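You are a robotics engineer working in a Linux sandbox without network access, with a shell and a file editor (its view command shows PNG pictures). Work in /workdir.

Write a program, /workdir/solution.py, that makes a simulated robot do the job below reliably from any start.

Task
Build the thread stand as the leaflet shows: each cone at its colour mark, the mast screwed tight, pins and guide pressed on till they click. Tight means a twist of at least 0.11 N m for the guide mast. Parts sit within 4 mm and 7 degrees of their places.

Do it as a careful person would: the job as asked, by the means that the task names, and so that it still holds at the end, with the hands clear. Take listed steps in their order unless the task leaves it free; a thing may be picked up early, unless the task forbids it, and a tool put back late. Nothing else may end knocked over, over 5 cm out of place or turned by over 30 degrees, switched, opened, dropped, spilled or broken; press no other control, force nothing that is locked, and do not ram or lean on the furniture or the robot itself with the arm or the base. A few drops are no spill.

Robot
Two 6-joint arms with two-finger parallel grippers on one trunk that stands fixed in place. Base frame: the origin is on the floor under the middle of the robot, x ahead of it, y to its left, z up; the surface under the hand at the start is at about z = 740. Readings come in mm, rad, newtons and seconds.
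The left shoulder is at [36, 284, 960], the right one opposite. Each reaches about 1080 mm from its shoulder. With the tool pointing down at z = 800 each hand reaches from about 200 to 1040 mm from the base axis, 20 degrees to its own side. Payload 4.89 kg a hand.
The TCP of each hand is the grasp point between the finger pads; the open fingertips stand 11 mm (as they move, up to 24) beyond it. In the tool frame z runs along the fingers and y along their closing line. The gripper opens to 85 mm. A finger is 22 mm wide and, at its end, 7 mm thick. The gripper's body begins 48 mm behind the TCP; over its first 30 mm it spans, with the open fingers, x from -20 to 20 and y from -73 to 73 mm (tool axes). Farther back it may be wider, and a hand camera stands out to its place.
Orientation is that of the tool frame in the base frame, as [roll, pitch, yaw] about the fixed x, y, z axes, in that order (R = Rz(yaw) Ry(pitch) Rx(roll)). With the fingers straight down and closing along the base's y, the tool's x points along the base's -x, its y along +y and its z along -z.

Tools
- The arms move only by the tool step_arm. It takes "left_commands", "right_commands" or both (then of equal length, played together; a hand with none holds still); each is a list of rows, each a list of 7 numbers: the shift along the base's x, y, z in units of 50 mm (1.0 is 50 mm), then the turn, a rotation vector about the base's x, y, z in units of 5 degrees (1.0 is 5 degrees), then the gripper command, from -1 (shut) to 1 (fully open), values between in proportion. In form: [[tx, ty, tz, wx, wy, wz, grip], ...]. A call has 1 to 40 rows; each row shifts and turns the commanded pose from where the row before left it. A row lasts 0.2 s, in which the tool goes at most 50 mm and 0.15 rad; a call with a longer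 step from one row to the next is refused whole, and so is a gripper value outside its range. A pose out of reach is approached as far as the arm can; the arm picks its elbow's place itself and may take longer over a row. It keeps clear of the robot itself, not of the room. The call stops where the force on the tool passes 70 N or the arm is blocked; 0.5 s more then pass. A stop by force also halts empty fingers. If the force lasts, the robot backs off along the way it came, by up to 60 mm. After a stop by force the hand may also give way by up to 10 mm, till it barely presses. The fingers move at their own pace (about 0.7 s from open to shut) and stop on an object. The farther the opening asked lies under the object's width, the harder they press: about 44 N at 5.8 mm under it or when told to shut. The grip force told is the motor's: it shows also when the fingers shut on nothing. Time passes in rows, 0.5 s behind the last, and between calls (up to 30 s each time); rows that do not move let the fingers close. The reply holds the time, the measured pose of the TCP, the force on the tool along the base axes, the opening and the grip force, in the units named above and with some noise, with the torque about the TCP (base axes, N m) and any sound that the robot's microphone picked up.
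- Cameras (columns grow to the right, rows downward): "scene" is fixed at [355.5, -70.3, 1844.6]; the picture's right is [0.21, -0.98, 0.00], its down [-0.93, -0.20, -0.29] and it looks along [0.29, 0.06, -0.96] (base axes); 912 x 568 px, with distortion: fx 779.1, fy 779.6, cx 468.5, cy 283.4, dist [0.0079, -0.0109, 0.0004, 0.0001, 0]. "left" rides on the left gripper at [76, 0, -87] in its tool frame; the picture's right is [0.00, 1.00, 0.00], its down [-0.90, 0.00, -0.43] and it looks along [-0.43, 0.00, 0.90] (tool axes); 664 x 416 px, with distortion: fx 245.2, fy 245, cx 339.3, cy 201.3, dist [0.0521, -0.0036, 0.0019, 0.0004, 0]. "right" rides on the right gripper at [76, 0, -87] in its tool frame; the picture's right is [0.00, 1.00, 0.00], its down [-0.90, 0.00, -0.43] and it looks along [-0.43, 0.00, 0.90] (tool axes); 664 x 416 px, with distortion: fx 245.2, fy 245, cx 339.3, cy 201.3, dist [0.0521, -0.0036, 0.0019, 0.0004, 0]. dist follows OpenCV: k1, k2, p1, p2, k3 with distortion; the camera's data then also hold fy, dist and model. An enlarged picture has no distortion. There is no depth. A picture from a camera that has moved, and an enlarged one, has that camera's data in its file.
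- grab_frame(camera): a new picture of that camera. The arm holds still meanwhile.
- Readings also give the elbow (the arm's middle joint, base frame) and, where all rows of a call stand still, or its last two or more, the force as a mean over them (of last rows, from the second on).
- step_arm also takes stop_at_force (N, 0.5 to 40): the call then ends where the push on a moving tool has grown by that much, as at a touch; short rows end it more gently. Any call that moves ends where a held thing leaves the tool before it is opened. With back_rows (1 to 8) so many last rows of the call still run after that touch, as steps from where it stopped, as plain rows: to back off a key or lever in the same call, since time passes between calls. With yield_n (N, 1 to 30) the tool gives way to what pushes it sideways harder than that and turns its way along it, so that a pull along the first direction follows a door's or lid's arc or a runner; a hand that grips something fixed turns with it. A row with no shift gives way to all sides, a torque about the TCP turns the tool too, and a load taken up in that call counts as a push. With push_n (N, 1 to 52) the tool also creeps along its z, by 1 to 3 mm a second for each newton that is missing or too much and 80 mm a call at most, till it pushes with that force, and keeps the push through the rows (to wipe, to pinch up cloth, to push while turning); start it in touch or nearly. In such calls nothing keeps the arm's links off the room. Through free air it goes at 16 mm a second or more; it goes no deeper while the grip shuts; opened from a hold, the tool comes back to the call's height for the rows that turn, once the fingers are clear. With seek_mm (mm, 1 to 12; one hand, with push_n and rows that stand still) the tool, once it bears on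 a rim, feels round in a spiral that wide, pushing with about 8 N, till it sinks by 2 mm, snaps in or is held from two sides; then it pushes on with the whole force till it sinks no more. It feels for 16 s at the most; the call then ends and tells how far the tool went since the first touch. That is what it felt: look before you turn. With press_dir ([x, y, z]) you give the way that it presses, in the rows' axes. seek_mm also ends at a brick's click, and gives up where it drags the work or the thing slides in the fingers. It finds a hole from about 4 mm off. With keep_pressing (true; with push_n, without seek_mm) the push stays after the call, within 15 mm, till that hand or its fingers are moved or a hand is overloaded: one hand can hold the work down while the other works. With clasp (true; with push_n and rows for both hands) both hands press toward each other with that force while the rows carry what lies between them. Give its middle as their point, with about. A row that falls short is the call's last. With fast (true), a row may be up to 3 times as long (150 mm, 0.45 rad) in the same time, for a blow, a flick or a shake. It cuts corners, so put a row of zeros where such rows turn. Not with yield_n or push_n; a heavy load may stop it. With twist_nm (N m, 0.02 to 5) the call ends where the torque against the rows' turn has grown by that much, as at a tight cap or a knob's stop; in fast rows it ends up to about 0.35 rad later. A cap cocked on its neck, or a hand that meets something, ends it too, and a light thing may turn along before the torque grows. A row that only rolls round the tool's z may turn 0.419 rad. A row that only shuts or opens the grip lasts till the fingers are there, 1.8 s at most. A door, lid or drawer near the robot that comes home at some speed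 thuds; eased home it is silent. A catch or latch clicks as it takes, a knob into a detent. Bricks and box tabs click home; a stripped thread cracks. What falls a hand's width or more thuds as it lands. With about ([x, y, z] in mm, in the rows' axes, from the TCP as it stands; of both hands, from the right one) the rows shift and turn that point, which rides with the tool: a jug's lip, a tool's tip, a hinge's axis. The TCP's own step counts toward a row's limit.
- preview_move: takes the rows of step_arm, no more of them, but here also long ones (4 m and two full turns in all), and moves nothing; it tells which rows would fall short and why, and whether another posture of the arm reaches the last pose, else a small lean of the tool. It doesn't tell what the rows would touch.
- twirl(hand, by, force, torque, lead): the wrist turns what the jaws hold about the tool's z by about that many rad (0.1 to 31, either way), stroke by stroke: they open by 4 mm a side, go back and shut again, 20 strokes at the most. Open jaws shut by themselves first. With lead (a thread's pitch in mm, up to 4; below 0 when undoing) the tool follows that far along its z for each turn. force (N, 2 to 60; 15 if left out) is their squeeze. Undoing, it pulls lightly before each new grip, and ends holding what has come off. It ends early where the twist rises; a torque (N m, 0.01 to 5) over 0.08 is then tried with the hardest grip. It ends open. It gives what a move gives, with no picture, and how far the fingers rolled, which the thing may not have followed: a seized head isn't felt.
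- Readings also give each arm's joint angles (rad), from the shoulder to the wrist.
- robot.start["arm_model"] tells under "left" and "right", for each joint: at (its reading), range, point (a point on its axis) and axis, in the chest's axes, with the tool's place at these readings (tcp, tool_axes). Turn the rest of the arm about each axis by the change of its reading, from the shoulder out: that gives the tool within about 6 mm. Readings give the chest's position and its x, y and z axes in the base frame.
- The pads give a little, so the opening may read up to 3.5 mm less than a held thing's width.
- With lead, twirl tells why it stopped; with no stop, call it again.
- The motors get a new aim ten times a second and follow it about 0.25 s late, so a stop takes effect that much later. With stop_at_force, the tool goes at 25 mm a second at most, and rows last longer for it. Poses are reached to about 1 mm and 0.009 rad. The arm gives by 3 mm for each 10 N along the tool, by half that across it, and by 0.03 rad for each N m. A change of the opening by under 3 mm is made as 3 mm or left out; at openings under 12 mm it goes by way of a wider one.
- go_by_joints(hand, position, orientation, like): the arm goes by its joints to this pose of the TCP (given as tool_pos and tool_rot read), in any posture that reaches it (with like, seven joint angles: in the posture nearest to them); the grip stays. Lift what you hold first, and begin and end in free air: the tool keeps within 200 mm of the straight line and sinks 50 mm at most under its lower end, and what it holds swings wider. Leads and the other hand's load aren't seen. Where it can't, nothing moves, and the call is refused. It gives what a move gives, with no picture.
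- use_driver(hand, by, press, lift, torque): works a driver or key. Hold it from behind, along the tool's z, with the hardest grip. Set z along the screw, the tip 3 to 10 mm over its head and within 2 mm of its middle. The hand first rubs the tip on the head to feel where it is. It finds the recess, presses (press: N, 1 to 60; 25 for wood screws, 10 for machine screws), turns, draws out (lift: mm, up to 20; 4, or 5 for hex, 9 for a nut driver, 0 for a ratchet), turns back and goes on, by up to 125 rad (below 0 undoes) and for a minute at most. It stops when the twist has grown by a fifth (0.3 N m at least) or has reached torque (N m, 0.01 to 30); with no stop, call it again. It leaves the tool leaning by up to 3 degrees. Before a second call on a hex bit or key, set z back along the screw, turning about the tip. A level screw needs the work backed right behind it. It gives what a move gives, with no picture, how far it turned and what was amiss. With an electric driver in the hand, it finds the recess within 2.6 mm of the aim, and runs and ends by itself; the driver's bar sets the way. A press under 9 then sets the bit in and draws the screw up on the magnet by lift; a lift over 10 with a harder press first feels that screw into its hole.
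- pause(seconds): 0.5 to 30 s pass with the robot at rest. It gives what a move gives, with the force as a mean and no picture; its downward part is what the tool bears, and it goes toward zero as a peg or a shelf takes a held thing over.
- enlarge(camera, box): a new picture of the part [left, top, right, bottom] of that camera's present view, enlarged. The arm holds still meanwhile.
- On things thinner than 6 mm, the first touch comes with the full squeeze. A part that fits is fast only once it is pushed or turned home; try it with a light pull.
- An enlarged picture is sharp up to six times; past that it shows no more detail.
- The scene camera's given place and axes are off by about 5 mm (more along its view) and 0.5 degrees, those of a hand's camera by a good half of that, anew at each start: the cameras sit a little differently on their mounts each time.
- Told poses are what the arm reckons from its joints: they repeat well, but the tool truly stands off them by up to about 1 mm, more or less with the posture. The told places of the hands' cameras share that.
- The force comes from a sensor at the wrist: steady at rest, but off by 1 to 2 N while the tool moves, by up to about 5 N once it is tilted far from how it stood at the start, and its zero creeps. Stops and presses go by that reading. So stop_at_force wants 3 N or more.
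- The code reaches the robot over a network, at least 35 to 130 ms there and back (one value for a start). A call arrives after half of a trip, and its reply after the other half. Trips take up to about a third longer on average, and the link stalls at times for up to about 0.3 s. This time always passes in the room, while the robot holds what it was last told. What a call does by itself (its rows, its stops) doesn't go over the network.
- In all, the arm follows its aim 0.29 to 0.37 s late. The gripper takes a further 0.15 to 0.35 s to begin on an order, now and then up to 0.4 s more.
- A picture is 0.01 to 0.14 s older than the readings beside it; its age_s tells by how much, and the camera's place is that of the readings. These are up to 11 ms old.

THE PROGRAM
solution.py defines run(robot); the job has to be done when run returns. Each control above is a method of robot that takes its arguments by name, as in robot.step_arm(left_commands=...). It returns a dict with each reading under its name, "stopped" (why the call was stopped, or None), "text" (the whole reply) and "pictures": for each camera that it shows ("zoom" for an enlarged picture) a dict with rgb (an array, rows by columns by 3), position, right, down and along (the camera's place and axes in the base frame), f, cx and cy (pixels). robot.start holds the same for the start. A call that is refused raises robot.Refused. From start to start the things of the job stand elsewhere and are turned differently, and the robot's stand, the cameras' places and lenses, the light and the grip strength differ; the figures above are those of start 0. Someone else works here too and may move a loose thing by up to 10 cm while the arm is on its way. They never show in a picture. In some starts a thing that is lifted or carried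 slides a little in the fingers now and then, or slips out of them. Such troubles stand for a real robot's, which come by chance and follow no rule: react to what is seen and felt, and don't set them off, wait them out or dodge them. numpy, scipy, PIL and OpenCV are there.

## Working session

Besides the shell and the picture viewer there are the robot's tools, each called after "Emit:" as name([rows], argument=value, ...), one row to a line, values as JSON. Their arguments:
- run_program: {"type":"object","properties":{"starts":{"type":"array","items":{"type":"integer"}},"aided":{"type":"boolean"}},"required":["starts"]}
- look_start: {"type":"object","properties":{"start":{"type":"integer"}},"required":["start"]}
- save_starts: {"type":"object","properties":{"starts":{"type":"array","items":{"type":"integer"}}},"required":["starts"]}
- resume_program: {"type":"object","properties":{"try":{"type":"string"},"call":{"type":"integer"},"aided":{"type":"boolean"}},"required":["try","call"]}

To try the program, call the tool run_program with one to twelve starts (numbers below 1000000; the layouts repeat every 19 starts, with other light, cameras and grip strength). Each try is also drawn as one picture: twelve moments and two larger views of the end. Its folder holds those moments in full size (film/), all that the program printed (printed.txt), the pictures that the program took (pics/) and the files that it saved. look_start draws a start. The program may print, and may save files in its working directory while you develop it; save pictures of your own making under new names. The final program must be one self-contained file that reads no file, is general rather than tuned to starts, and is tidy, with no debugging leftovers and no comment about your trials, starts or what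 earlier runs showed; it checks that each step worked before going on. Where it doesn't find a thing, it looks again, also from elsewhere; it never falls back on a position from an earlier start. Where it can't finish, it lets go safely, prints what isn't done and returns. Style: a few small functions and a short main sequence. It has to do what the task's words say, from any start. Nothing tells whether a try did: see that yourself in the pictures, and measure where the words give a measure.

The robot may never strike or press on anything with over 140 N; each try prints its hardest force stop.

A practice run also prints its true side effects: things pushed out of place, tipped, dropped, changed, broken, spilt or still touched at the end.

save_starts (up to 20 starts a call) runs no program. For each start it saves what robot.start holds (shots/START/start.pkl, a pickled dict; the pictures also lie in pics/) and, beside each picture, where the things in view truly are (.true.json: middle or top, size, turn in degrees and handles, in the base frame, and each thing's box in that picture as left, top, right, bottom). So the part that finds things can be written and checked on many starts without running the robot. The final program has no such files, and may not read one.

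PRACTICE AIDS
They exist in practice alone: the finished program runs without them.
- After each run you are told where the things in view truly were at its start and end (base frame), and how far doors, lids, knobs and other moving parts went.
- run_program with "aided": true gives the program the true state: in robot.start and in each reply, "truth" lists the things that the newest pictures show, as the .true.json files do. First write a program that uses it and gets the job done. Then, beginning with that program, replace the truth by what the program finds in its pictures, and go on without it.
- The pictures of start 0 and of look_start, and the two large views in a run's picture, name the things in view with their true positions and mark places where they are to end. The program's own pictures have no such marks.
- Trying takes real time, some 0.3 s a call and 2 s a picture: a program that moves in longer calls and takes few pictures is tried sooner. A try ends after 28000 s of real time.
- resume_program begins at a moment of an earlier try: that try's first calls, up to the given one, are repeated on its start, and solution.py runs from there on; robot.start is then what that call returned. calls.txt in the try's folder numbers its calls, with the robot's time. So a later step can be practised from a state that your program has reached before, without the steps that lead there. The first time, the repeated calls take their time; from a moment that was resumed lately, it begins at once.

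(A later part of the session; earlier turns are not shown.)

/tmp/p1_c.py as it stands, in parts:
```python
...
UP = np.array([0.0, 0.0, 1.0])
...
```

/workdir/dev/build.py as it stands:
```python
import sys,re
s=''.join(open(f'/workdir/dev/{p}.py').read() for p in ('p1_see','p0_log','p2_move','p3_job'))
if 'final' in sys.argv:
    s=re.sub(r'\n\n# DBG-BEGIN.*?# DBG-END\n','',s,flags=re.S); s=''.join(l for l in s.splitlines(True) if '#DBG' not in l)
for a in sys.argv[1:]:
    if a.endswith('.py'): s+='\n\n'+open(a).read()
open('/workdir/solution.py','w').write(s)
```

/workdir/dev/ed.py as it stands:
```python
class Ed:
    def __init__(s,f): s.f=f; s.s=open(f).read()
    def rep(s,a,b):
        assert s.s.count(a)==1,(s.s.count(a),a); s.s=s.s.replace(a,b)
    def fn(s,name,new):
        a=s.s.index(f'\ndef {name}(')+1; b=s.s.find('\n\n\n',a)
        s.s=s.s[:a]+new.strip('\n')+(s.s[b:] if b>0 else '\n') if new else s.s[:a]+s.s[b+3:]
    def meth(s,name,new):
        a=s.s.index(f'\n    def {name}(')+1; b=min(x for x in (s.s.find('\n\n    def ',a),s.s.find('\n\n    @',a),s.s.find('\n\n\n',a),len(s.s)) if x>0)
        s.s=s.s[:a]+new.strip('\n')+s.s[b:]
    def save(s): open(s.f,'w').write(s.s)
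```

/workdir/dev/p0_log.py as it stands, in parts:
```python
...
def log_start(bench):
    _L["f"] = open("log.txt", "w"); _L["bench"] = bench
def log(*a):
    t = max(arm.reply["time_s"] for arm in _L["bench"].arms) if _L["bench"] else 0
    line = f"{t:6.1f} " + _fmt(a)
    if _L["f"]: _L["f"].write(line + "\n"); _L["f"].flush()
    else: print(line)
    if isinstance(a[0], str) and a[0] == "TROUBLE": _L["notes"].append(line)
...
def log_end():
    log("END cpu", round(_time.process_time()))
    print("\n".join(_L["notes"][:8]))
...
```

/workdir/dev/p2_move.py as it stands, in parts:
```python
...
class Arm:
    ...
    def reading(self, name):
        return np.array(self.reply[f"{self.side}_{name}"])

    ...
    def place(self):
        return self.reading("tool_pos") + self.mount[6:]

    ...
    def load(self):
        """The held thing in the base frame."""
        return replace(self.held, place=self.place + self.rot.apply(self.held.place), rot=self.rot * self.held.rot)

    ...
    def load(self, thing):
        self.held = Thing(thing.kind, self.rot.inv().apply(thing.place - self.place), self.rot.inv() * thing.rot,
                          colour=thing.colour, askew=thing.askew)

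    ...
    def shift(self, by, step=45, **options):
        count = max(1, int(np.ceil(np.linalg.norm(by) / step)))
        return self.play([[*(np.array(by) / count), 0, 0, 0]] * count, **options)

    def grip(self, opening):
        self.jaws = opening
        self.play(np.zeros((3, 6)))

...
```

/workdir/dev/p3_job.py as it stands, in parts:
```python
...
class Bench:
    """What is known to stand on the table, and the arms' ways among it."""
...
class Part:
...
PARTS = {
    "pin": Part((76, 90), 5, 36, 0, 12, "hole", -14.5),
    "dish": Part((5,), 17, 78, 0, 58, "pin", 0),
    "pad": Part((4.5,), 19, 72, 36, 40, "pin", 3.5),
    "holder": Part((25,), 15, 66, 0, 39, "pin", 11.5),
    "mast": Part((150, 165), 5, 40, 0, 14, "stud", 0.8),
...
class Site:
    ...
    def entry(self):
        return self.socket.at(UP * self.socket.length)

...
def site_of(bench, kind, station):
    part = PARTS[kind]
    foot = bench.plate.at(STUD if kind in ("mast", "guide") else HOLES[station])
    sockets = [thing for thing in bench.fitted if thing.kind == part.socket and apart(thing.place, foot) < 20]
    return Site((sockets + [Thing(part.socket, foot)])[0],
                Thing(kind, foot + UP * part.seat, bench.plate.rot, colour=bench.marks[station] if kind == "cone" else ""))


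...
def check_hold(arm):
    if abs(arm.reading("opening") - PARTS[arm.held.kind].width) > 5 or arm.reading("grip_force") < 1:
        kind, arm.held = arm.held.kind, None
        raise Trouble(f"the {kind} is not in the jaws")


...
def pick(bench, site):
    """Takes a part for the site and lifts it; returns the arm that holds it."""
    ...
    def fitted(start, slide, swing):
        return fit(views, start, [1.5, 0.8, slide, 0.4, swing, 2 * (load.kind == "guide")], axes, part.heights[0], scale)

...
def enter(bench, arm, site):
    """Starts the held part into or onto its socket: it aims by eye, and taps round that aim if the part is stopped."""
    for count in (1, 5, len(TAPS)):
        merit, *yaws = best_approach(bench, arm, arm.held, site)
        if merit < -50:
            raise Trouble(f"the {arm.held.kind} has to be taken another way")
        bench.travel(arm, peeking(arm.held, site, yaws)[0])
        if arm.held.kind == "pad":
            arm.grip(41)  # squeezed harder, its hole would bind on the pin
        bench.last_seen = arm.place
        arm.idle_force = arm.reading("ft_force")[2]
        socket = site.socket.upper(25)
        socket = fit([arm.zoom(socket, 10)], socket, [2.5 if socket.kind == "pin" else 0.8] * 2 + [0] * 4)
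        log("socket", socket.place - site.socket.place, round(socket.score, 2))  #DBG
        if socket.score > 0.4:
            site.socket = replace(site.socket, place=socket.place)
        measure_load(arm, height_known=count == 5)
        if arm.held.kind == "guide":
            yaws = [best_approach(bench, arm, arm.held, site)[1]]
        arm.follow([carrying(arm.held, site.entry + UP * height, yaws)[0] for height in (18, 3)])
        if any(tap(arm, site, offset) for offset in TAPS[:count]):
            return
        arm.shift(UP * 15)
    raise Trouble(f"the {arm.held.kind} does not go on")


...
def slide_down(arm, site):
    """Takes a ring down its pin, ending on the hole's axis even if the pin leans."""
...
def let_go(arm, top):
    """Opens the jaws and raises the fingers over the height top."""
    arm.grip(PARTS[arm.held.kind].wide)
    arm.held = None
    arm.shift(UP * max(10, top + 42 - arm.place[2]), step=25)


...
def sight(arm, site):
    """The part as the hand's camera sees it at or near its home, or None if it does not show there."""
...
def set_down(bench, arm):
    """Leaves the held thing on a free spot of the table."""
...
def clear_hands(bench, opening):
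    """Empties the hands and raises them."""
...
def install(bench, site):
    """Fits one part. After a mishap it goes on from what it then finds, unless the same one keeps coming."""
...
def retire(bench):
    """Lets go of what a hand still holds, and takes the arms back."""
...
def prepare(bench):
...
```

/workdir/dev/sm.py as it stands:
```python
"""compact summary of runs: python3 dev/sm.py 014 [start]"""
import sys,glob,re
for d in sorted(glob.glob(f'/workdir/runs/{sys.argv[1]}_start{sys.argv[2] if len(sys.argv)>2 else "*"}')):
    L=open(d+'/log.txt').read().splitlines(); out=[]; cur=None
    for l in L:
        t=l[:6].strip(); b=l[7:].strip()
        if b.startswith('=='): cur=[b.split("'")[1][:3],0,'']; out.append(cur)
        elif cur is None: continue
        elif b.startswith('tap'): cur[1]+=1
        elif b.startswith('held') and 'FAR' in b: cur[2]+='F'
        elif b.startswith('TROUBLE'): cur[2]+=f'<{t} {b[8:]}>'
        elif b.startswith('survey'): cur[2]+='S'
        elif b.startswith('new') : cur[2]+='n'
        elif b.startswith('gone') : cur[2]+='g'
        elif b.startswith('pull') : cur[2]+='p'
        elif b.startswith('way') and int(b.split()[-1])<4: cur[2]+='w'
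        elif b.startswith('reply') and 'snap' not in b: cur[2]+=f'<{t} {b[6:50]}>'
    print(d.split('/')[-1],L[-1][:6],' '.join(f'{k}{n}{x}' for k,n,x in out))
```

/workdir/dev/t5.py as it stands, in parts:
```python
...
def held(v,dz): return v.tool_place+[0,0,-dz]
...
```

```bash
cd /workdir/dev; cat > /tmp/e3.py <<'EOF'
import sys; sys.path.insert(0,'/workdir/dev')
from ed import Ed
e=Ed('/workdir/dev/p3_job.py')
e.rep('''        if arm.held.kind == "pad":
            arm.grip(41)  # squeezed harder, its hole would bind on the pin
''','')
e.rep('''"pad": Part((4.5,), 19, 72, 36, 40, "pin", 3.5)''','''"pad": Part((4.5,), 19, 72, 41, 42, "pin", 3.5)''')
e.save()
EOF
python3 /tmp/e3.py
cat > x8.py <<'EOF'
def run(robot):
    bench = Bench(robot); log_start(bench)
    prepare(bench)
    for k in range(3): install(bench, site_of(bench, "pin", k))
    part = PARTS["pad"]; bench.search = lambda *a: None
    def note(arm): return (round(float(arm.reading("opening")), 1), round(float(arm.reading("grip_force")), 1))
    for n in range(15):
        part.shut = [39, 37, 39, 38][n % 4]; part.width = part.shut + 1.5
        site = site_of(bench, "pad", n % 3)
        try:
            arm = pick(bench, site); a = note(arm)
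            enter(bench, arm, site)
            log("PAD", part.shut, a, note(arm), round(site.entry[2] - arm.load.place[2], 1), arm.reading("ft_force"))
            if n >= 12:
                slide_down(arm, site); let_go(arm, site.top); bench.fitted.append(site.home); sight(arm, site)
            else:
                arm.shift(UP * 15, step=5); check_hold(arm); set_down(bench, arm)
        except Trouble as t:
            log("PAD", part.shut, "TROUBLE", t)
            try: clear_hands(bench, 70)
            except Trouble: break
    retire(bench); log_end()
EOF
python3 build.py x8.py
```

```text
(no output)
```

Emit:
run_program(starts=[1,4,9], aided=true)

```text
start 1: the program ran to its end; ended at 855 s after 609 calls; force stops 0; side effects: none; picture: runs/025_start1/film.png
truly, at the start (base frame, mm): spool dish middle [705.0, 187.0, 745.0], turned 102.0 degrees; felt pad middle [575.0, 86.0, 744.0], turned 24.0 degrees; cone holder middle [617.0, -61.0, 760.0], turned -12.0 degrees; yellow thread cone middle [901.0, -340.0, 795.0], turned 127.0 degrees; spool dish middle [934.0, 27.0, 745.0], turned 8.0 degrees; felt pad middle [612.0, 269.0, 744.0], turned 126.0 degrees; cone holder middle [916.0, -69.0, 760.0], turned 64.0 degrees; red thread cone middle [993.0, -486.0, 795.0], turned -176.0 degrees; spool dish middle [753.0, 442.0, 745.0], turned 62.0 degrees; felt pad middle [616.0, 378.0, 744.0], turned -9.0 degrees; cone holder middle [774.0, -383.0, 760.0], turned 176.0 degrees; blue thread cone middle [645.0, -228.0, 795.0], turned -103.0 degrees; spool pin middle [804.0, 310.0, 798.0], turned -59.0 degrees; spool pin middle [829.0, 268.0, 798.0], turned -59.0 degrees; spool pin middle [853.0, 227.0, 798.0], turned -59.0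 degrees; guide mast middle [881.0, 181.0, 841.0], turned -59.0 degrees
truly, at the end (base frame, mm): spool dish middle [705.0, 187.0, 745.0], turned 102.0 degrees; felt pad middle [755.0, 60.0, 765.0], turned 14.0 degrees; cone holder middle [617.0, -61.0, 760.0], turned -12.0 degrees; yellow thread cone middle [901.0, -340.0, 795.0], turned 127.0 degrees; spool dish middle [934.0, 27.0, 745.0], turned 8.0 degrees; felt pad middle [755.0, -35.0, 765.0], turned 122.0 degrees; cone holder middle [916.0, -69.0, 760.0], turned 64.0 degrees; red thread cone middle [993.0, -486.0, 795.0], turned -176.0 degrees; spool dish middle [753.0, 442.0, 745.0], turned 62.0 degrees; felt pad middle [755.0, -130.0, 765.0], turned 37.0 degrees; cone holder middle [774.0, -383.0, 760.0], turned 176.0 degrees; blue thread cone middle [645.0, -228.0, 795.0], turned -103.0 degrees; spool pin middle [757.0, 61.0, 800.0], turned -14.0 degrees; spool pin middle [756.0, -36.0, 800.0], turned -29.0 degrees; spool pin middle [756.0, -130.0, 800.0], turned 1.0 degrees; guide mast middle [881.0, 181.0, 841.0], turned -59.0 degrees

start 4: the program ran to its end; ended at 1200 s after 845 calls; force stops 0; side effects: none; picture: runs/025_start4/film.png
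truly, at the start (base frame, mm): spool dish middle [719.0, 384.0, 745.0], turned -94.0 degrees; felt pad middle [879.0, 51.0, 744.0], turned 83.0 degrees; cone holder middle [604.0, -108.0, 760.0], turned 148.0 degrees; yellow thread cone middle [750.0, -405.0, 795.0], turned 174.0 degrees; spool dish middle [652.0, 251.0, 745.0], turned -83.0 degrees; felt pad middle [607.0, 409.0, 744.0], turned 158.0 degrees; cone holder middle [531.0, -195.0, 760.0], turned 36.0 degrees; red thread cone middle [787.0, -496.0, 795.0], turned 134.0 degrees; spool dish middle [557.0, 55.0, 745.0], turned -85.0 degrees; felt pad middle [588.0, 164.0, 744.0], turned 128.0 degrees; cone holder middle [947.0, -519.0, 760.0], turned -95.0 degrees; blue thread cone middle [842.0, -376.0, 795.0], turned 173.0 degrees; spool pin middle [796.0, 249.0, 798.0], turned -90.0 degrees; spool pin middle [796.0, 201.0, 798.0], turned -90.0 degrees; spool pin middle [796.0, 153.0, 798.0], turned -90.0 degrees; guide mast middle [796.0, 99.0, 841.0], turned -90.0 degrees
truly, at the end (base frame, mm): spool dish middle [719.0, 384.0, 745.0], turned -94.0 degrees; felt pad middle [705.0, -85.0, 765.0], turned 56.0 degrees; cone holder middle [604.0, -108.0, 760.0], turned 148.0 degrees; yellow thread cone middle [750.0, -405.0, 795.0], turned 174.0 degrees; spool dish middle [652.0, 251.0, 745.0], turned -83.0 degrees; felt pad middle [705.0, -180.0, 765.0], turned -168.0 degrees; cone holder middle [531.0, -195.0, 760.0], turned 36.0 degrees; red thread cone middle [787.0, -496.0, 795.0], turned 134.0 degrees; spool dish middle [557.0, 55.0, 745.0], turned -85.0 degrees; felt pad middle [706.0, 10.0, 765.0], turned 109.0 degrees; cone holder middle [947.0, -519.0, 760.0], turned -95.0 degrees;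 blue thread cone middle [842.0, -376.0, 795.0], turned 173.0 degrees; spool pin middle [707.0, 11.0, 800.0], turned -14.0 degrees; spool pin middle [706.0, -84.0, 800.0], turned -149.0 degrees; spool pin middle [706.0, -178.0, 800.0], turned 0.0 degrees; guide mast middle [797.0, 99.0, 841.0], turned -90.0 degrees

start 9: the program ran to its end; ended at 840 s after 589 calls; force stops 0; side effects: none; picture: runs/025_start9/film.png
truly, at the start (base frame, mm): spool dish middle [868.0, -31.0, 745.0], turned 167.0 degrees; felt pad middle [623.0, 62.0, 744.0], turned 22.0 degrees; cone holder middle [742.0, -344.0, 760.0], turned -55.0 degrees; yellow thread cone middle [858.0, -391.0, 795.0], turned -117.0 degrees; spool dish middle [758.0, 309.0, 745.0], turned -93.0 degrees; felt pad middle [574.0, -49.0, 744.0], turned 121.0 degrees; cone holder middle [570.0, -169.0, 760.0], turned -6.0 degrees; red thread cone middle [941.0, -519.0, 795.0], turned 67.0 degrees; spool dish middle [601.0, 160.0, 745.0], turned -178.0 degrees; felt pad middle [642.0, 365.0, 744.0], turned 70.0 degrees; cone holder middle [820.0, -473.0, 760.0], turned -104.0 degrees; blue thread cone middle [855.0, -272.0, 795.0], turned 83.0 degrees; spool pin middle [823.0, 234.0, 798.0], turned -91.0 degrees; spool pin middle [822.0, 186.0, 798.0], turned -91.0 degrees; spool pin middle [821.0, 138.0, 798.0], turned -91.0 degrees; guide mast middle [820.0, 84.0, 841.0], turned -91.0 degrees
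truly, at the end (base frame, mm): felt pad middle [706.0, -230.0, 765.0], turned 61.0 degrees; cone holder middle [742.0, -344.0, 760.0], turned -55.0 degrees; yellow thread cone middle [858.0, -391.0, 795.0], turned -117.0 degrees; spool dish middle [758.0, 309.0, 745.0], turned -93.0 degrees; felt pad middle [705.0, -135.0, 765.0], turned 110.0 degrees; cone holder middle [570.0, -169.0, 760.0], turned -6.0 degrees; red thread cone middle [941.0, -519.0, 795.0], turned 67.0 degrees; spool dish middle [601.0, 160.0, 745.0], turned -178.0 degrees; cone holder middle [820.0, -473.0, 760.0], turned -104.0 degrees; blue thread cone middle [855.0, -272.0, 795.0], turned 83.0 degrees; spool pin middle [707.0, -39.0, 800.0], turned -15.0 degrees; spool pin middle [705.0, -135.0, 799.0], turned -151.0 degrees; spool pin middle [707.0, -231.0, 800.0], turned -1.0 degrees; guide mast middle [820.0, 84.0, 841.0], turned -91.0 degrees; thread guide middle [590.0, -433.0, 753.0], turned 61.0 degrees
```

```bash
cd /workdir; for d in runs/025_start*; do echo $d; python3 - "$d" <<'EOF'
import sys
L=open(sys.argv[1]+'/log.txt').read().splitlines(); taps=0; last=''
for l in L:
    b=l[7:].strip()
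    if b.startswith('grasp'): taps=0
    if b.startswith('tap'): taps+=1
    if b.startswith('PAD'): print('  ',taps,b[:110])
    if b.startswith('slid') or b.startswith('CONFIRM pad') or ('reply' in b and 'snap' not in b): print('        ',b[:110])
EOF
done
```

```text
runs/025_start1
   10 PAD 39 (40.7, 3.9) (40.5, 3.8) 3.2 [0.1 0.1 1.0]
   2 PAD 37 (39.2, 5.5) (39.2, 6.0) 3.5 [0.0 0.3 2.6]
   1 PAD 39 (40.0, 3.5) (40.0, 4.7) 3.5 [0.4 0.5 1.2]
   12 PAD 38 (39.2, 5.6) (39.2, 4.7) 3.9 [0.6 0.1 1.8]
   4 PAD 39 (40.5, 3.9) (40.5, 4.2) 3.9 [0.2 -0.1 2.5]
   4 PAD 37 (38.7, 5.5) (38.7, 5.6) 3.3 [0.1 0.1 3.3]
   4 PAD 39 (40.0, 4.5) (40.0, 4.8) 3.6 [0.3 -0.1 0.8]
   1 PAD 38 (39.2, 5.1) (39.6, 5.8) 3.2 [0.3 0.1 3.1]
   1 PAD 39 (40.5, 3.9) (40.5, 4.0) 3.4 [0.6 -0.1 1.3]
   1 PAD 37 (38.7, 5.5) (39.2, 6.0) 2.9 [0.4 -0.2 1.4]
   1 PAD 39 (40.0, 4.8) (40.0, 3.8) 3.2 [0.8 -0.5 1.3]
   1 PAD 38 (39.6, 5.2) (39.6, 4.9) 3.1 [0.7 -0.4 1.4]
   4 PAD 39 (40.5, 4.6) (40.5, 4.6) 3.7 [0.4 -0.5 1.4]
         slid [-0.3 -0.0 0.2] [0.6 -0.5 1.0] 44.4
         CONFIRM pad [-0.3 0.9 -1.0] [0.0 0.0 0.0] 0.53 0.83
   32 PAD 37 (40.0, 7.9) (39.6, 7.7) 3.2 [0.6 -0.8 1.9]
         slid [0.7 -0.3 0.2] [0.9 -0.5 0.9] 45.1
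         CONFIRM pad [-0.7 0.9 -1.4] [0.0 0.0 0.0] 0.55 0.79
   1 PAD 39 (40.7, 5.9) (40.7, 6.7) 3.1 [1.0 -0.5 1.5]
         slid [0.3 -0.4 -0.1] [1.1 -0.7 0.9] 44.4
         CONFIRM pad [-0.7 0.1 -0.7] [0.0 0.0 0.0] 0.53 0.83
runs/025_start4
   33 PAD 39 (41.6, 5.8) (41.6, 5.2) 3.4 [-0.8 0.1 0.6]
   29 PAD 37 (39.6, 7.7) (39.6, 7.4) 2.8 [-0.2 0.1 0.6]
   1 PAD 39 (41.2, 5.7) (41.2, 4.9) 3.2 [0.0 0.5 2.4]
   14 PAD 38 (40.3, 7.1) (40.3, 6.8) 3.3 [-0.3 0.4 0.1]
   1 PAD 39 (41.2, 5.5) (41.2, 5.8) 3.0 [-0.3 0.4 0.7]
   32 PAD 37 TROUBLE the pad does not go on
   17 PAD 39 (41.2, 5.0) (41.2, 5.2) 3.2 [-0.1 -0.2 0.4]
   2 PAD 38 (39.9, 6.1) (39.9, 6.7) 2.9 [-0.6 -0.1 0.4]
   1 PAD 39 (40.9, 3.8) (40.9, 3.9) 3.8 [-0.4 -0.3 1.5]
   16 PAD 37 (38.9, 6.9) (38.9, 6.1) 2.8 [0.0 0.7 0.1]
   17 PAD 39 (40.9, 3.6) (40.9, 3.9) 4.1 [-0.1 0.2 -0.2]
   9 PAD 38 (39.9, 4.5) (39.9, 4.9) 3.7 [-0.1 0.2 0.6]
   2 PAD 39 (40.3, 4.6) (40.3, 4.4) 3.0 [-0.6 0.8 0.3]
         slid [0.7 0.3 0.0] [-0.2 0.1 -0.3] 43.9
         CONFIRM pad [-1.5 0.7 -1.0] [0.0 0.0 -0.0] 0.49 0.83
   2 PAD 37 (39.3, 6.5) (39.3, 5.4) 2.9 [-0.6 0.4 0.4]
         slid [0.3 0.2 0.0] [0.0 0.2 -0.2] 43.9
         CONFIRM pad [-0.8 0.5 -1.7] [0.0 0.0 -0.0] 0.52 0.83
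   1 PAD 39 (40.3, 4.4) (40.3, 4.0) 2.9 [-0.3 0.1 0.0]
         reply left thud None [709.5 -179.2 872.8  30.4  -1.4  0.2] [-0.1 0.4 -0.5] 43.9 0.1
         slid [0.5 -0.4 -0.3] [-0.5 0.5 -0.5] 43.9
         CONFIRM pad [1.1 0.1 -1.3] [0.0 0.0 -0.0] 0.5 0.83
runs/025_start9
   10 PAD 39 (41.2, 4.8) (41.2, 5.0) 3.3 [-0.2 0.1 1.1]
   1 PAD 37 (38.7, 5.7) (38.7, 5.4) 3.0 [0.4 -0.3 1.1]
   2 PAD 39 (40.4, 3.9) (40.4, 3.9) 3.1 [0.1 0.1 1.0]
   9 PAD 38 (40.0, 4.6) (40.0, 5.1) 4.1 [0.3 -0.3 2.8]
   1 PAD 39 (40.0, 4.5) (40.0, 4.8) 3.3 [0.7 -0.2 0.8]
   10 PAD 37 (38.7, 5.5) (38.7, 5.3) 3.0 [0.1 -0.2 0.8]
   1 PAD 39 (40.0, 4.2) (40.0, 4.8) 3.0 [0.1 0.3 1.0]
   1 PAD 38 (39.6, 5.6) (39.6, 5.0) 3.2 [0.3 -0.1 1.2]
   13 PAD 39 (40.8, 3.9) (40.4, 3.5) 2.9 [-0.6 -0.1 0.4]
   10 PAD 37 (39.3, 5.5) (39.3, 5.3) 3.2 [0.2 -0.4 0.4]
   1 PAD 39 (40.4, 4.1) (40.4, 4.3) 3.4 [0.5 -0.8 0.7]
   4 PAD 38 (39.6, 4.7) (39.6, 4.9) 3.9 [-0.1 -0.3 2.4]
         reply right None stopped in row 3 (right hand): the held thing left the tool; the commanded pose is now the me
   0 PAD 39 TROUBLE the pad is not in the jaws
   2 PAD 37 (39.3, 5.2) (39.3, 5.2) 3.4 [0.0 -0.6 3.0]
         slid [-0.4 0.2 -0.9] [-0.2 -0.3 0.6] 43.9
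         CONFIRM pad [-0.8 0.4 -1.5] [0.0 0.0 0.0] 0.53 0.83
   1 PAD 39 (40.4, 3.8) (40.4, 4.7) 3.4 [0.6 -0.7 0.7]
         slid [-0.7 0.5 -0.4] [0.4 -0.4 0.4] 43.9
         CONFIRM pad [-0.0 0.5 -0.9] [0.0 0.0 0.0] 0.53 0.83
```

```bash
cd /workdir
awk '$1>550 && $1<720' runs/024_start232/log.txt | cut -c1-170 | head -50; echo; awk '$1>465 && $1<740' runs/024_start228/log.txt | grep -v "postures\|plate\|way" | cut -c1-170 | head -50
```

```text
 553.2   reply right thud None [736.5 -180.9 898.2  -0.3  0.0  0.2] [0.0 0.1 -0.5] 41.6 0.2
 553.2 socket [0.2 -0.2 0.0] 0.6
 553.2 TROUBLE the pad is not in the jaws
 558.1 plate [(([-0.0, 0.2, 0.0]), 0.91), (([0.3, 0.2, 0.0]), 0.91), (([0.5, 0.2, 0.0]), 0.91)]
 561.3 CONFIRM pad [-1.2 0.3 -3.2] [0.0 0.0 0.0] 0.34 0.0
 563.9 CONFIRM pad [-1.5 0.7 -1.9] [0.0 0.0 0.0] 0.36 0.04
 563.9 TROUBLE the pad is not at its place
 569.0 plate [(([0.1, 0.3, 0.0]), 0.91), (([0.3, 0.3, 0.0]), 0.91), (([0.6, 0.3, 0.0]), 0.91)]
 576.3   postures [0.38, 0.5]
 576.3 stray pad [743.5 -179.5 765.0] 0.58 -> False [742.1 -181.3 765.0] 0 0.5 [30.9]
 586.5   postures [0.31, 0.59]
 586.5 stray pad [744.8 -179.2 765.0] 0.8 -> False [740.6 -180.9 765.0] 0 0.59 [29.5]
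 586.5 new pad [740.6 -180.9 761.0] 0.59
 586.5 grasp pad right [748.6 -180.9 785.5  0.0  0.0  0.0] -11
 590.1   postures [0.2, 0.26]
 590.1 seen [740.6 -180.2 761.0] [-0.0 0.7 0.0] 0.0 0.26
 626.0   postures [0.42, 0.58]
 626.0 stray pad [744.0 -178.5 765.0] 0.69 -> False [742.4 -182.4 765.0] 0 0.58 [31.3]
 626.0 new pad [742.4 -182.4 761.0] 0.58
 626.0 grasp pad left [739.8 -182.4 786.9  0.0  8.0  0.0] 18
 629.6   postures [0.15, 0.12]
 629.6 seen [743.9 -180.9 761.0] [1.5 1.5 0.0] 0.0 0.15
 664.9   postures [0.39, 0.47]
 664.9 stray pad [743.5 -180.0 765.0] 0.79 -> False [739.2 -179.5 765.0] 0 0.47 [28.2]
 676.2   postures [0.33, 0.57]
 676.2 stray pad [744.8 -180.0 765.0] 0.76 -> False [741.4 -181.7 765.0] 0 0.57 [30.3]
 676.2 new pad [741.4 -181.7 761.0] 0.57
 676.2 grasp pad right [738.7 -181.7 786.9  0.0  8.0  0.0] 18
 679.9   postures [0.17, 0.12]
 679.9 seen [744.2 -179.0 761.0] [2.8 2.7 0.0] 0.0 0.17
 713.6 TROUBLE the next pad is not to be found
 716.6 plate [(([0.3, 0.6, 0.0]), 0.9), (([0.2, 0.5, 0.0]), 0.91), (([0.2, 0.5, 0.0]), 0.91)]
 718.8   postures [0.38, 0.49]
 718.8 stray pad [740.4 -179.1 765.0] 0.64 -> False [741.5 -180.9 765.0] 0 0.49 [30.3]

 465.8 socket [0.8 0.7 0.0] 0.56
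 465.8 TROUBLE the pad is not in the jaws
 472.7 CONFIRM pad [-2.9 0.9 1.4] [0.0 0.0 0.0] 0.35 0.0
 475.1 CONFIRM pad [-1.6 -0.2 0.7] [0.0 0.0 0.0] 0.4 0.0
 475.1 TROUBLE the pad is not at its place
 559.6 stray pad [742.5 -77.5 744.0] 0.34 -> False [745.8 -68.9 744.0] 0 0.49 [69.6]
 559.6 stray pad [738.5 -69.5 765.0] 0.32 -> False [746.5 -66.2 765.0] 0 0.26 [93.8]
 589.1 new pad [745.8 -68.9 740.0] 0.49
 589.1 grasp pad left [745.8 -68.9 764.5  0.0  0.0  0.0] -184
 596.3 drag left [756.2 -74.9 772.0 -30.0  0.0  0.0] [26.0 -15.0  0.0] [0.9 -1.6 0.0] 0.33
 605.8   touch [1.7 -0.9 14.5] [2.5 1.2 3.9]
 608.6   dragged [26.3 -16.0 12.6] [-0.3 -0.5 -1.0]
 642.2 grasp pad right [772.7 -85.5 764.5  0.0  0.0  0.0] 35
 645.7 seen [748.0 -74.4 740.0] [-24.7 11.1  0.0] 0.0 0.48
 679.9 grasp pad right [748.0 -74.4 764.5 30.0  0.0  0.0] -181
 686.0 drag left [756.5 -82.9 772.0 -45.0  0.0  0.0] [21.2 -21.2  0.0] [-0.3 -0.1 0.0] 0.43
 695.9   touch [1.0 -0.7 18.8] [1.4 -0.7 2.8]
 698.7   dragged [21.1 -21.7 17.0] [-0.2 -0.3 -0.8]
 727.8 grasp pad right [768.9 -95.7 764.5  0.0  0.0  0.0] 29
 732.0 seen [748.3 -74.3 740.0] [-20.5 21.4  0.0] 0.0 0.48
 732.0 TROUBLE the next pad is not to be found
```

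```bash
cd /workdir; python3 - <<'EOF'
import glob,re,collections
# outcome of every pad pick in run 024
for d in sorted(glob.glob('/workdir/runs/024_start*')):
    L=[l[7:].strip() for l in open(d+'/log.txt').read().splitlines()]
    i=next(k for k,l in enumerate(L) if l.startswith("== ('pad', 0)")); s=''
    for l in L[i:]:
        if l.startswith("== ('holder"): break
        if l.startswith('=='): s+='|'
        elif l.startswith('grasp'): s+='g' if int(l.split()[-1])>-150 else 'X'
        elif l.startswith('drag '): s+='D'
        elif l.startswith('set'): s+='s'
        elif l.startswith('socket'): s+='k'
        elif l.startswith('slid'): s+='!'
        elif l.startswith('TROUBLE'): s+={'the pad is not in the jaws':'j','the pad is not at its place':'','the pad is not between the jaws':'b','the next pad is not to be found':'N'}.get(l[8:],'<'+l[8:]+'>')+' '
    print(d[-3:],re.sub(' +',' ',s))
EOF
```

```text
221 |gkj gkj ggkj gsgkj gkj gkj gkj 
222 |gkj gkj gsgkj gkj ggkkkj gkj |gsgkj gkj ggkj gkj gkj gk!|gkj gggsgkj gggN gkj ggkkj 
223 |gkj ggkj gsgkj gkj gkj gkj gk!|gkj gsgb ggkj gkj gkj gkj ggkj 
224 |gkj ggkj gsgkj gkj gkj gkkk!|gkj ggkj gsgkj gk!|gsgkj gkj ggkj gkj gggkj gkj gkj 
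225 |gkkk!|gkj gsgj gkj gkj ggj gkj gX<no arm can get at the pad> X<no arm can get at the pad> 
226 |gkj gkj ggkj ggkj gggggN gggsgkj gkj 
227 |gkj gkj ggkj ggkj gXDgkj gsggkj ggkj 
228 |gkj gkkk!|gkj XDgXDgN XDggsggkj ggkk!!! gkj |X<no arm can get at the pad> X<no arm can get at the pad> X<no arm can get at the pad> X<no arm can get at the pad> 
229 |gkj ggkj ggkj gggN gX<no arm can get at the pad> X<no arm can get at the pad> X<no arm can get at the pad> X<no arm can get at the pad> 
230 |gkj ggkj XDXDgggsgkj ggkj gkj gkj gggkj 
231 |gkj gsgkj gkj gb ggkkk!|gkj gsgkj gkj gkj gkj ggkj gkj 
232 |gkkk!|gkkk!|gkj gsgkj gggN gggN gggN gggN 
```

```bash
cd /workdir/dev; python3 build.py; grep -n '"pad": Part' ../solution.py; diff <(sed 's/  #DBG//' /tmp/p3_019.py) <(sed 's/  #DBG//' p3_job.py) | grep -c '^[<>]'; tail -3 ../solution.py
```

```text
1024:    "pad": Part((4.5,), 19, 72, 41, 42, "pin", 3.5),
170
        print(f"Stopped: {trouble}. Not done: " + ", ".join(kind for kind, _ in steps))
    retire(bench)
    log_end()  #DBG
```

Emit:
run_program(starts=[240,241,242,243])

```text
start 240: the program ran to its end; ended at 780 s after 436 calls; force stops 0; side effects: none; picture: runs/026_start240/film.png
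truly, at the start (base frame, mm): spool dish middle [662.0, 38.0, 745.0], turned 96.0 degrees; felt pad middle [643.0, 127.0, 744.0], turned -90.0 degrees; cone holder middle [648.0, -89.0, 760.0], turned -21.0 degrees; yellow thread cone middle [843.0, -239.0, 795.0], turned 16.0 degrees; spool dish middle [681.0, 342.0, 745.0], turned -117.0 degrees; felt pad middle [699.0, 247.0, 744.0], turned -32.0 degrees; cone holder middle [1045.0, -254.0, 760.0], turned -121.0 degrees; red thread cone middle [841.0, -383.0, 795.0], turned 168.0 degrees; spool dish middle [825.0, 523.0, 745.0], turned 77.0 degrees; felt pad middle [779.0, 338.0, 744.0], turned 92.0 degrees; cone holder middle [929.0, -383.0, 760.0], turned -58.0 degrees; blue thread cone middle [947.0, -150.0, 795.0], turned -29.0 degrees; spool pin middle [938.0, 442.0, 798.0], turned -81.0 degrees; spool pin middle [946.0, 394.0, 798.0], turned -81.0 degrees; spool pin middle [953.0, 347.0, 798.0], turned -81.0 degrees; guide mast middle [961.0, 294.0, 841.0], turned -81.0 degrees
truly, at the end (base frame, mm): spool dish middle [805.0, 160.0, 766.0], turned 114.0 degrees; felt pad middle [805.0, 160.0, 769.0], turned -93.0 degrees; yellow thread cone middle [806.0, 160.0, 828.0], turned 47.0 degrees; spool dish middle [805.0, 65.0, 766.0], turned -131.0 degrees; felt pad middle [805.0, 65.0, 769.0], turned -25.0 degrees; cone holder middle [804.0, 65.0, 793.0], turned -116.0 degrees; red thread cone middle [805.0, 64.0, 828.0], turned 40.0 degrees; spool dish middle [805.0, -30.0, 766.0], turned 107.0 degrees; felt pad middle [805.0, -30.0, 769.0], turned 108.0 degrees; cone holder middle [804.0, -30.0, 793.0], turned 76.0 degrees; blue thread cone middle [805.0, -30.0, 828.0], turned 16.0 degrees; spool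 pin middle [805.0, 65.0, 800.0], turned -21.0 degrees; spool pin middle [805.0, -30.0, 800.0], turned -36.0 degrees; guide mast middle [877.0, 65.0, 856.0], turned -81.0 degrees; thread guide middle [843.0, 65.0, 946.0], turned -90.0 degrees
 273.5 TROUBLE the pad is not in the jaws
 320.2 TROUBLE the pad is not in the jaws
 331.5 TROUBLE the pad is not at its place

start 241: the program ran to its end; ended at 733 s after 404 calls; force stops 0; side effects: none; picture: runs/026_start241/film.png
truly, at the start (base frame, mm): spool dish middle [724.0, 76.0, 745.0], turned -81.0 degrees; felt pad middle [524.0, 5.0, 744.0], turned 8.0 degrees; cone holder middle [571.0, -138.0, 760.0], turned 35.0 degrees; yellow thread cone middle [694.0, -560.0, 795.0], turned 104.0 degrees; spool dish middle [729.0, 182.0, 745.0], turned 160.0 degrees; felt pad middle [615.0, 220.0, 744.0], turned 94.0 degrees; cone holder middle [807.0, -472.0, 760.0], turned -170.0 degrees; red thread cone middle [791.0, -588.0, 795.0], turned -100.0 degrees; spool dish middle [618.0, 117.0, 745.0], turned 154.0 degrees; felt pad middle [642.0, 329.0, 744.0], turned -174.0 degrees; cone holder middle [833.0, -408.0, 760.0], turned 91.0 degrees; blue thread cone middle [673.0, -358.0, 795.0], turned -131.0 degrees; spool pin middle [834.0, 221.0, 798.0], turned -81.0 degrees; spool pin middle [842.0, 174.0, 798.0], turned -81.0 degrees; spool pin middle [850.0, 127.0, 798.0], turned -81.0 degrees; guide mast middle [859.0, 73.0, 841.0], turned -81.0 degrees
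truly, at the end (base frame, mm): spool dish middle [705.0, -40.0, 766.0], turned -95.0 degrees; felt pad middle [705.0, -40.0, 769.0], turned 23.0 degrees; cone holder middle [704.0, -40.0, 793.0], turned 35.0 degrees; yellow thread cone middle [705.0, -40.0, 828.0], turned 105.0 degrees; spool dish middle [705.0, -230.0, 766.0], turned 144.0 degrees; felt pad middle [705.0, -135.0, 769.0], turned 109.0 degrees; red thread cone middle [704.0, -134.0, 828.0], turned -56.0 degrees; spool dish middle [706.0, -135.0, 766.0], turned 150.0 degrees; felt pad middle [705.0, -230.0, 769.0], turned 143.0 degrees; cone holder middle [705.0, -134.0, 793.0], turned 47.0 degrees; blue thread cone middle [705.0, -228.0, 828.0], turned 169.0 degrees; spool pin middle [705.0, -40.0, 800.0], turned -20.0 degrees; spool pin middle [705.0, -135.0, 800.0], turned -21.0 degrees; spool pin middle [705.0, -230.0, 799.0], turned -36.0 degrees; guide mast middle [777.0, -135.0, 856.0], turned -79.0 degrees; thread guide middle [743.0, -134.0, 946.0], turned -90.0 degrees

start 242: the program ran to its end; ended at 719 s after 396 calls; force stops 0; side effects: none; picture: runs/026_start242/film.png
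truly, at the start (base frame, mm): spool dish middle [649.0, 142.0, 745.0], turned -11.0 degrees; felt pad middle [779.0, 437.0, 744.0], turned -125.0 degrees; cone holder middle [587.0, -105.0, 760.0], turned -130.0 degrees; yellow thread cone middle [827.0, -428.0, 795.0], turned 175.0 degrees; spool dish middle [575.0, 311.0, 745.0], turned 23.0 degrees; felt pad middle [669.0, 312.0, 744.0], turned 109.0 degrees; cone holder middle [830.0, -599.0, 760.0], turned -53.0 degrees; red thread cone middle [920.0, -491.0, 795.0], turned -67.0 degrees; spool dish middle [551.0, 143.0, 745.0], turned 35.0 degrees; felt pad middle [557.0, 22.0, 744.0], turned -107.0 degrees; cone holder middle [727.0, -401.0, 760.0], turned -68.0 degrees; blue thread cone middle [814.0, -285.0, 795.0], turned 152.0 degrees; spool pin middle [852.0, 275.0, 798.0], turned -110.0 degrees; spool pin middle [836.0, 229.0, 798.0], turned -110.0 degrees; spool pin middle [820.0, 184.0, 798.0], turned -110.0 degrees; guide mast middle [801.0, 134.0, 841.0], turned -110.0 degrees
truly, at the end (base frame, mm): spool dish middle [706.0, 9.0, 766.0], turned -31.0 degrees; felt pad middle [705.0, -180.0, 769.0], turned -92.0 degrees; cone holder middle [706.0, 9.0, 793.0], turned -130.0 degrees; yellow thread cone middle [705.0, 9.0, 828.0], turned 175.0 degrees; spool dish middle [706.0, -180.0, 766.0], turned 67.0 degrees; felt pad middle [705.0, -85.0, 769.0], turned 114.0 degrees; cone holder middle [705.0, -180.0, 793.0], turned 7.0 degrees; red thread cone middle [705.0, -85.0, 828.0], turned -22.0 degrees; spool dish middle [705.0, -85.0, 766.0], turned 39.0 degrees; felt pad middle [707.0, 9.0, 769.0], turned -141.0 degrees; cone holder middle [705.0, -85.0, 793.0], turned -68.0 degrees; blue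 thread cone middle [704.0, -179.0, 828.0], turned 93.0 degrees; spool pin middle [706.0, 10.0, 800.0], turned -19.0 degrees; spool pin middle [706.0, -85.0, 799.0], turned -20.0 degrees; guide mast middle [778.0, -86.0, 856.0], turned -80.0 degrees; thread guide middle [744.0, -86.0, 946.0], turned -90.0 degrees

start 243: the program ran to its end; ended at 716 s after 386 calls; force stops 0; side effects: none; picture: runs/026_start243/film.png
truly, at the start (base frame, mm): spool dish middle [591.0, -116.0, 745.0], turned -13.0 degrees; felt pad middle [605.0, 357.0, 744.0], turned -168.0 degrees; cone holder middle [840.0, 36.0, 760.0], turned 70.0 degrees; yellow thread cone middle [916.0, -321.0, 795.0], turned -147.0 degrees; spool dish middle [857.0, 126.0, 745.0], turned -97.0 degrees; felt pad middle [675.0, 261.0, 744.0], turned 130.0 degrees; cone holder middle [677.0, -307.0, 760.0], turned -4.0 degrees; red thread cone middle [793.0, -251.0, 795.0], turned 101.0 degrees; spool dish middle [680.0, 459.0, 745.0], turned 95.0 degrees; felt pad middle [585.0, 463.0, 744.0], turned -109.0 degrees; cone holder middle [702.0, -377.0, 760.0], turned 106.0 degrees; blue thread cone middle [860.0, -143.0, 795.0], turned -118.0 degrees; spool pin middle [774.0, 367.0, 798.0], turned -66.0 degrees; spool pin middle [793.0, 323.0, 798.0], turned -66.0 degrees; spool pin middle [813.0, 279.0, 798.0], turned -66.0 degrees; guide mast middle [835.0, 230.0, 841.0], turned -66.0 degrees
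truly, at the end (base frame, mm): spool dish middle [705.0, 15.0, 766.0], turned -33.0 degrees; felt pad middle [706.0, 16.0, 769.0], turned -164.0 degrees; cone holder middle [706.0, 111.0, 793.0], turned 68.0 degrees; yellow thread cone middle [706.0, 110.0, 828.0], turned -147.0 degrees; spool dish middle [706.0, 110.0, 766.0], turned -144.0 degrees; felt pad middle [705.0, 110.0, 769.0], turned 130.0 degrees; cone holder middle [705.0, 16.0, 793.0], turned 24.0 degrees; red thread cone middle [705.0, 15.0, 828.0], turned 147.0 degrees; spool dish middle [706.0, -79.0, 766.0], turned 97.0 degrees; felt pad middle [707.0, -79.0, 769.0], turned -117.0 degrees; cone holder middle [705.0, -80.0, 793.0], turned 112.0 degrees; blue thread cone middle [704.0, -80.0, 828.0], turned -178.0 degrees; spool pin middle [705.0, 110.0, 799.0], turned -21.0 degrees; spool pin middle [705.0, 15.0, 800.0], turned -20.0 degrees; spool pin middle [706.0, -80.0, 800.0], turned -36.0 degrees; guide mast middle [777.0, 16.0, 856.0], turned -66.0 degrees
```

```bash
cd /workdir; python3 dev/sm.py 026; ls runs/026_start243; grep -h "twirl\|CONFIRM guide\|CONFIRM mast" runs/026_start243/log.txt | cut -c1-230; awk '$1>262 && $1<365' runs/026_start240/log.txt | cut -c1-170
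```

```text
026_start240  780.1 pin2 pin1 pin1 dis1 dis1 dis1 pad1 pad1<271.5 left None stopped in row 3 (left hand): the ><272.6 left None stopped in row 3 (left hand): the ><273.5 the pad is not in the jaws><288.2 left None stopped in row 3 (left hand): the > pad1<320.2 left None stopped in row 5 (left hand): the ><320.2 the pad is not in the jaws><331.5 the pad is not at its place>n hol1 hol1 hol1 mas1p con1n con1 con1 gui4
026_start241  733.0 pin1 pin1 pin1 dis1 dis1 dis1 pad1<258.6 right thud None [700.6 -45.5 871.3  0.2 -1.9> pad1 pad1 hol1 hol1 hol1 mas1p con1 con1 con1 gui9
026_start242  719.5 pin1 pin1 pin3 dis1 dis1 dis1 pad1 pad1<296.5 left thud None [705.8 -86.1 870.2  0.2 -2.4 > pad1 hol1 hol1 hol1 mas1p con1 con1 con1 gui1
026_start243  716.2 pin1 pin1 pin1 dis1 dis1 dis1 pad1 pad1 pad1 hol1 hol1 hol1 mas1p con1 con1 con1 gui1
calls.txt
film
film.png
fits.pkl
log.txt
pics
printed.txt
solution.py
 447.9 CONFIRM mast [0.6 0.4 4.1] [0.0 0.0 0.0] 0.48 1
 496.1 twirl [776.5 20.0 921.9 -33.4 -0.2 -0.2] None 10.001 [-0.0 -0.0 0.0]
 537.1 twirl [776.6 19.9 920.6 -66.4  0.2 -0.3] None 10.001 [-0.1 -0.1 0.0]
 563.4 twirl [776.6 19.9 920.2 -55.1  0.6 -0.2] the twist at the wrist rose to the torque asked for 3.962 [-0.0 -0.1 -0.0]
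 575.6 twirl [776.6 19.7 920.4 -55.6  0.6 -0.1] the twist at the wrist rose to the torque asked for 0.017 [-0.1 -0.2 -0.0]
 580.3 CONFIRM mast [0.8 0.7 -0.2] [0.0 0.0 0.0] 0.6 1
 711.6 CONFIRM guide [-0.4 1.1 -0.3] [0.0 0.0 0.0] 0.81 1
 262.4 CONFIRM pad [-0.7 0.6 2.5] [0.0 0.0 0.0] 0.57 0.83
 262.4 == ('pad', 1)
 262.4 grasp pad left [696.5 246.5 764.3  0.0  0.0  0.0] 40
 264.9   postures [0.79]
 264.9 seen [697.7 247.3 740.0] [1.2 0.8 0.0] 0.0 0.79
 268.8 low [0.3 -0.8 -0.5 -0.2 -0.1 0.0] [0.3 0.2 0.0] 0.6
 271.5   reply left None stopped in row 3 (left hand): the held thing left the tool; the commanded pose is now the measured one [698.1 246.3 763.7  0.3  0.3  0.3] [0.4 -0
 272.6   reply left None stopped in row 3 (left hand): the held thing left the tool; the commanded pose is now the measured one [697.7 246.2 791.2  0.3  0.4  0.3] [-0.2 0
 273.5 TROUBLE the pad is not in the jaws
 279.1 plate [(([0.1, 0.0, 0.0]), 0.97), (([0.1, -0.1, 0.0]), 0.97), (([-0.0, -0.2, 0.0]), 0.97)]
 279.1 grasp pad left [697.7 247.3 764.3  0.0  0.0  0.0] 40
 281.7   postures [0.79]
 281.7 seen [697.6 247.3 740.0] [-0.1 -0.0 0.0] 0.0 0.79
 285.7 low [-0.2 -0.1 0.1 -0.1 -0.0 -0.1] [0.2 0.2 0.0] 0.6
 288.2   reply left None stopped in row 3 (left hand): the held thing left the tool; the commanded pose is now the measured one [697.4 247.2 764.3 -0.1 -0.0  0.0] [0.5 -0
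 294.4 socket [1.0 0.4 0.0] 0.72
 294.4 held [-0.7 1.3 1.3][0.0 0.1 -0.0] 0.72 | [0.2 1.2 0.0][-0.0 -1.2 -0.0] 0.71 | 
 296.4   aimed [-0.3 0.4 3.0]
 299.1 tap (0, 0) [0.3 0.2 -3.4] [0.3 -0.1 1.2]
 303.3 slid [0.5 0.1 -0.4] [0.1 -0.2 0.3] 44.8 
 306.5 CONFIRM pad [-0.6 0.3 2.5] [0.0 0.0 0.0] 0.5 0.83
 306.5 == ('pad', 2)
 306.5 grasp pad left [776.5 337.5 764.3  0.0  0.0  0.0] 40
 310.1   postures [0.8]
 310.1 seen [778.1 338.8 740.0] [1.6 1.3 0.0] 0.0 0.8
 314.0 low [0.3 -0.3 -0.2 0.3 -0.1 0.1] [-0.0 0.3 0.0] 0.62
 320.2   reply left None stopped in row 5 (left hand): the held thing left the tool; the commanded pose is now the measured one [764.9 284.4 852.1 -0.2  0.2 -0.0] [-0.2 0
 320.2 TROUBLE the pad is not in the jaws
 326.2 plate [(([0.1, -0.1, 0.0]), 0.97), (([0.1, -0.3, 0.0]), 0.97), (([0.2, -0.4, 0.0]), 0.97)]
 328.3 CONFIRM pad [-1.6 -0.2 0.3] [0.0 0.0 0.0] 0.43 0.0
 331.5 CONFIRM pad [-1.2 1.3 0.1] [0.0 0.0 0.0] 0.47 0.0
 331.5 TROUBLE the pad is not at its place
 336.4 plate [(([0.2, 0.0, 0.0]), 0.97), (([0.3, -0.2, 0.0]), 0.98), (([0.3, -0.3, 0.0]), 0.97)]
 339.5   postures [0.86]
 339.5 stray pad [784.5 282.0 744.0] 1.0 -> False [785.7 281.3 744.0] 0 0.86 [93.3]
 339.5 new pad [785.7 281.3 740.0] 0.86
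 339.5 grasp pad left [785.7 281.3 764.3  0.0  0.0  0.0] 39
 342.9   postures [0.82]
 342.9 seen [786.7 281.7 740.0] [1.0 0.4 0.0] 0.0 0.82
 346.9 low [0.3 0.8 0.5 -0.2 -0.0 0.2] [0.5 0.3 0.0] 0.61
 357.8 socket [-0.0 -0.4 0.0] 0.71
 357.8 held [0.6 0.8 -0.1][-0.1 -1.0 -0.0] 0.77 | [0.5 0.7 -0.0][-0.1 -0.9 0.0] 0.77 | 
 359.8   aimed [-0.4 0.0 3.5]
 362.4 tap (0, 0) [0.4 0.3 -3.0] [-0.3 0.3 1.2]
```

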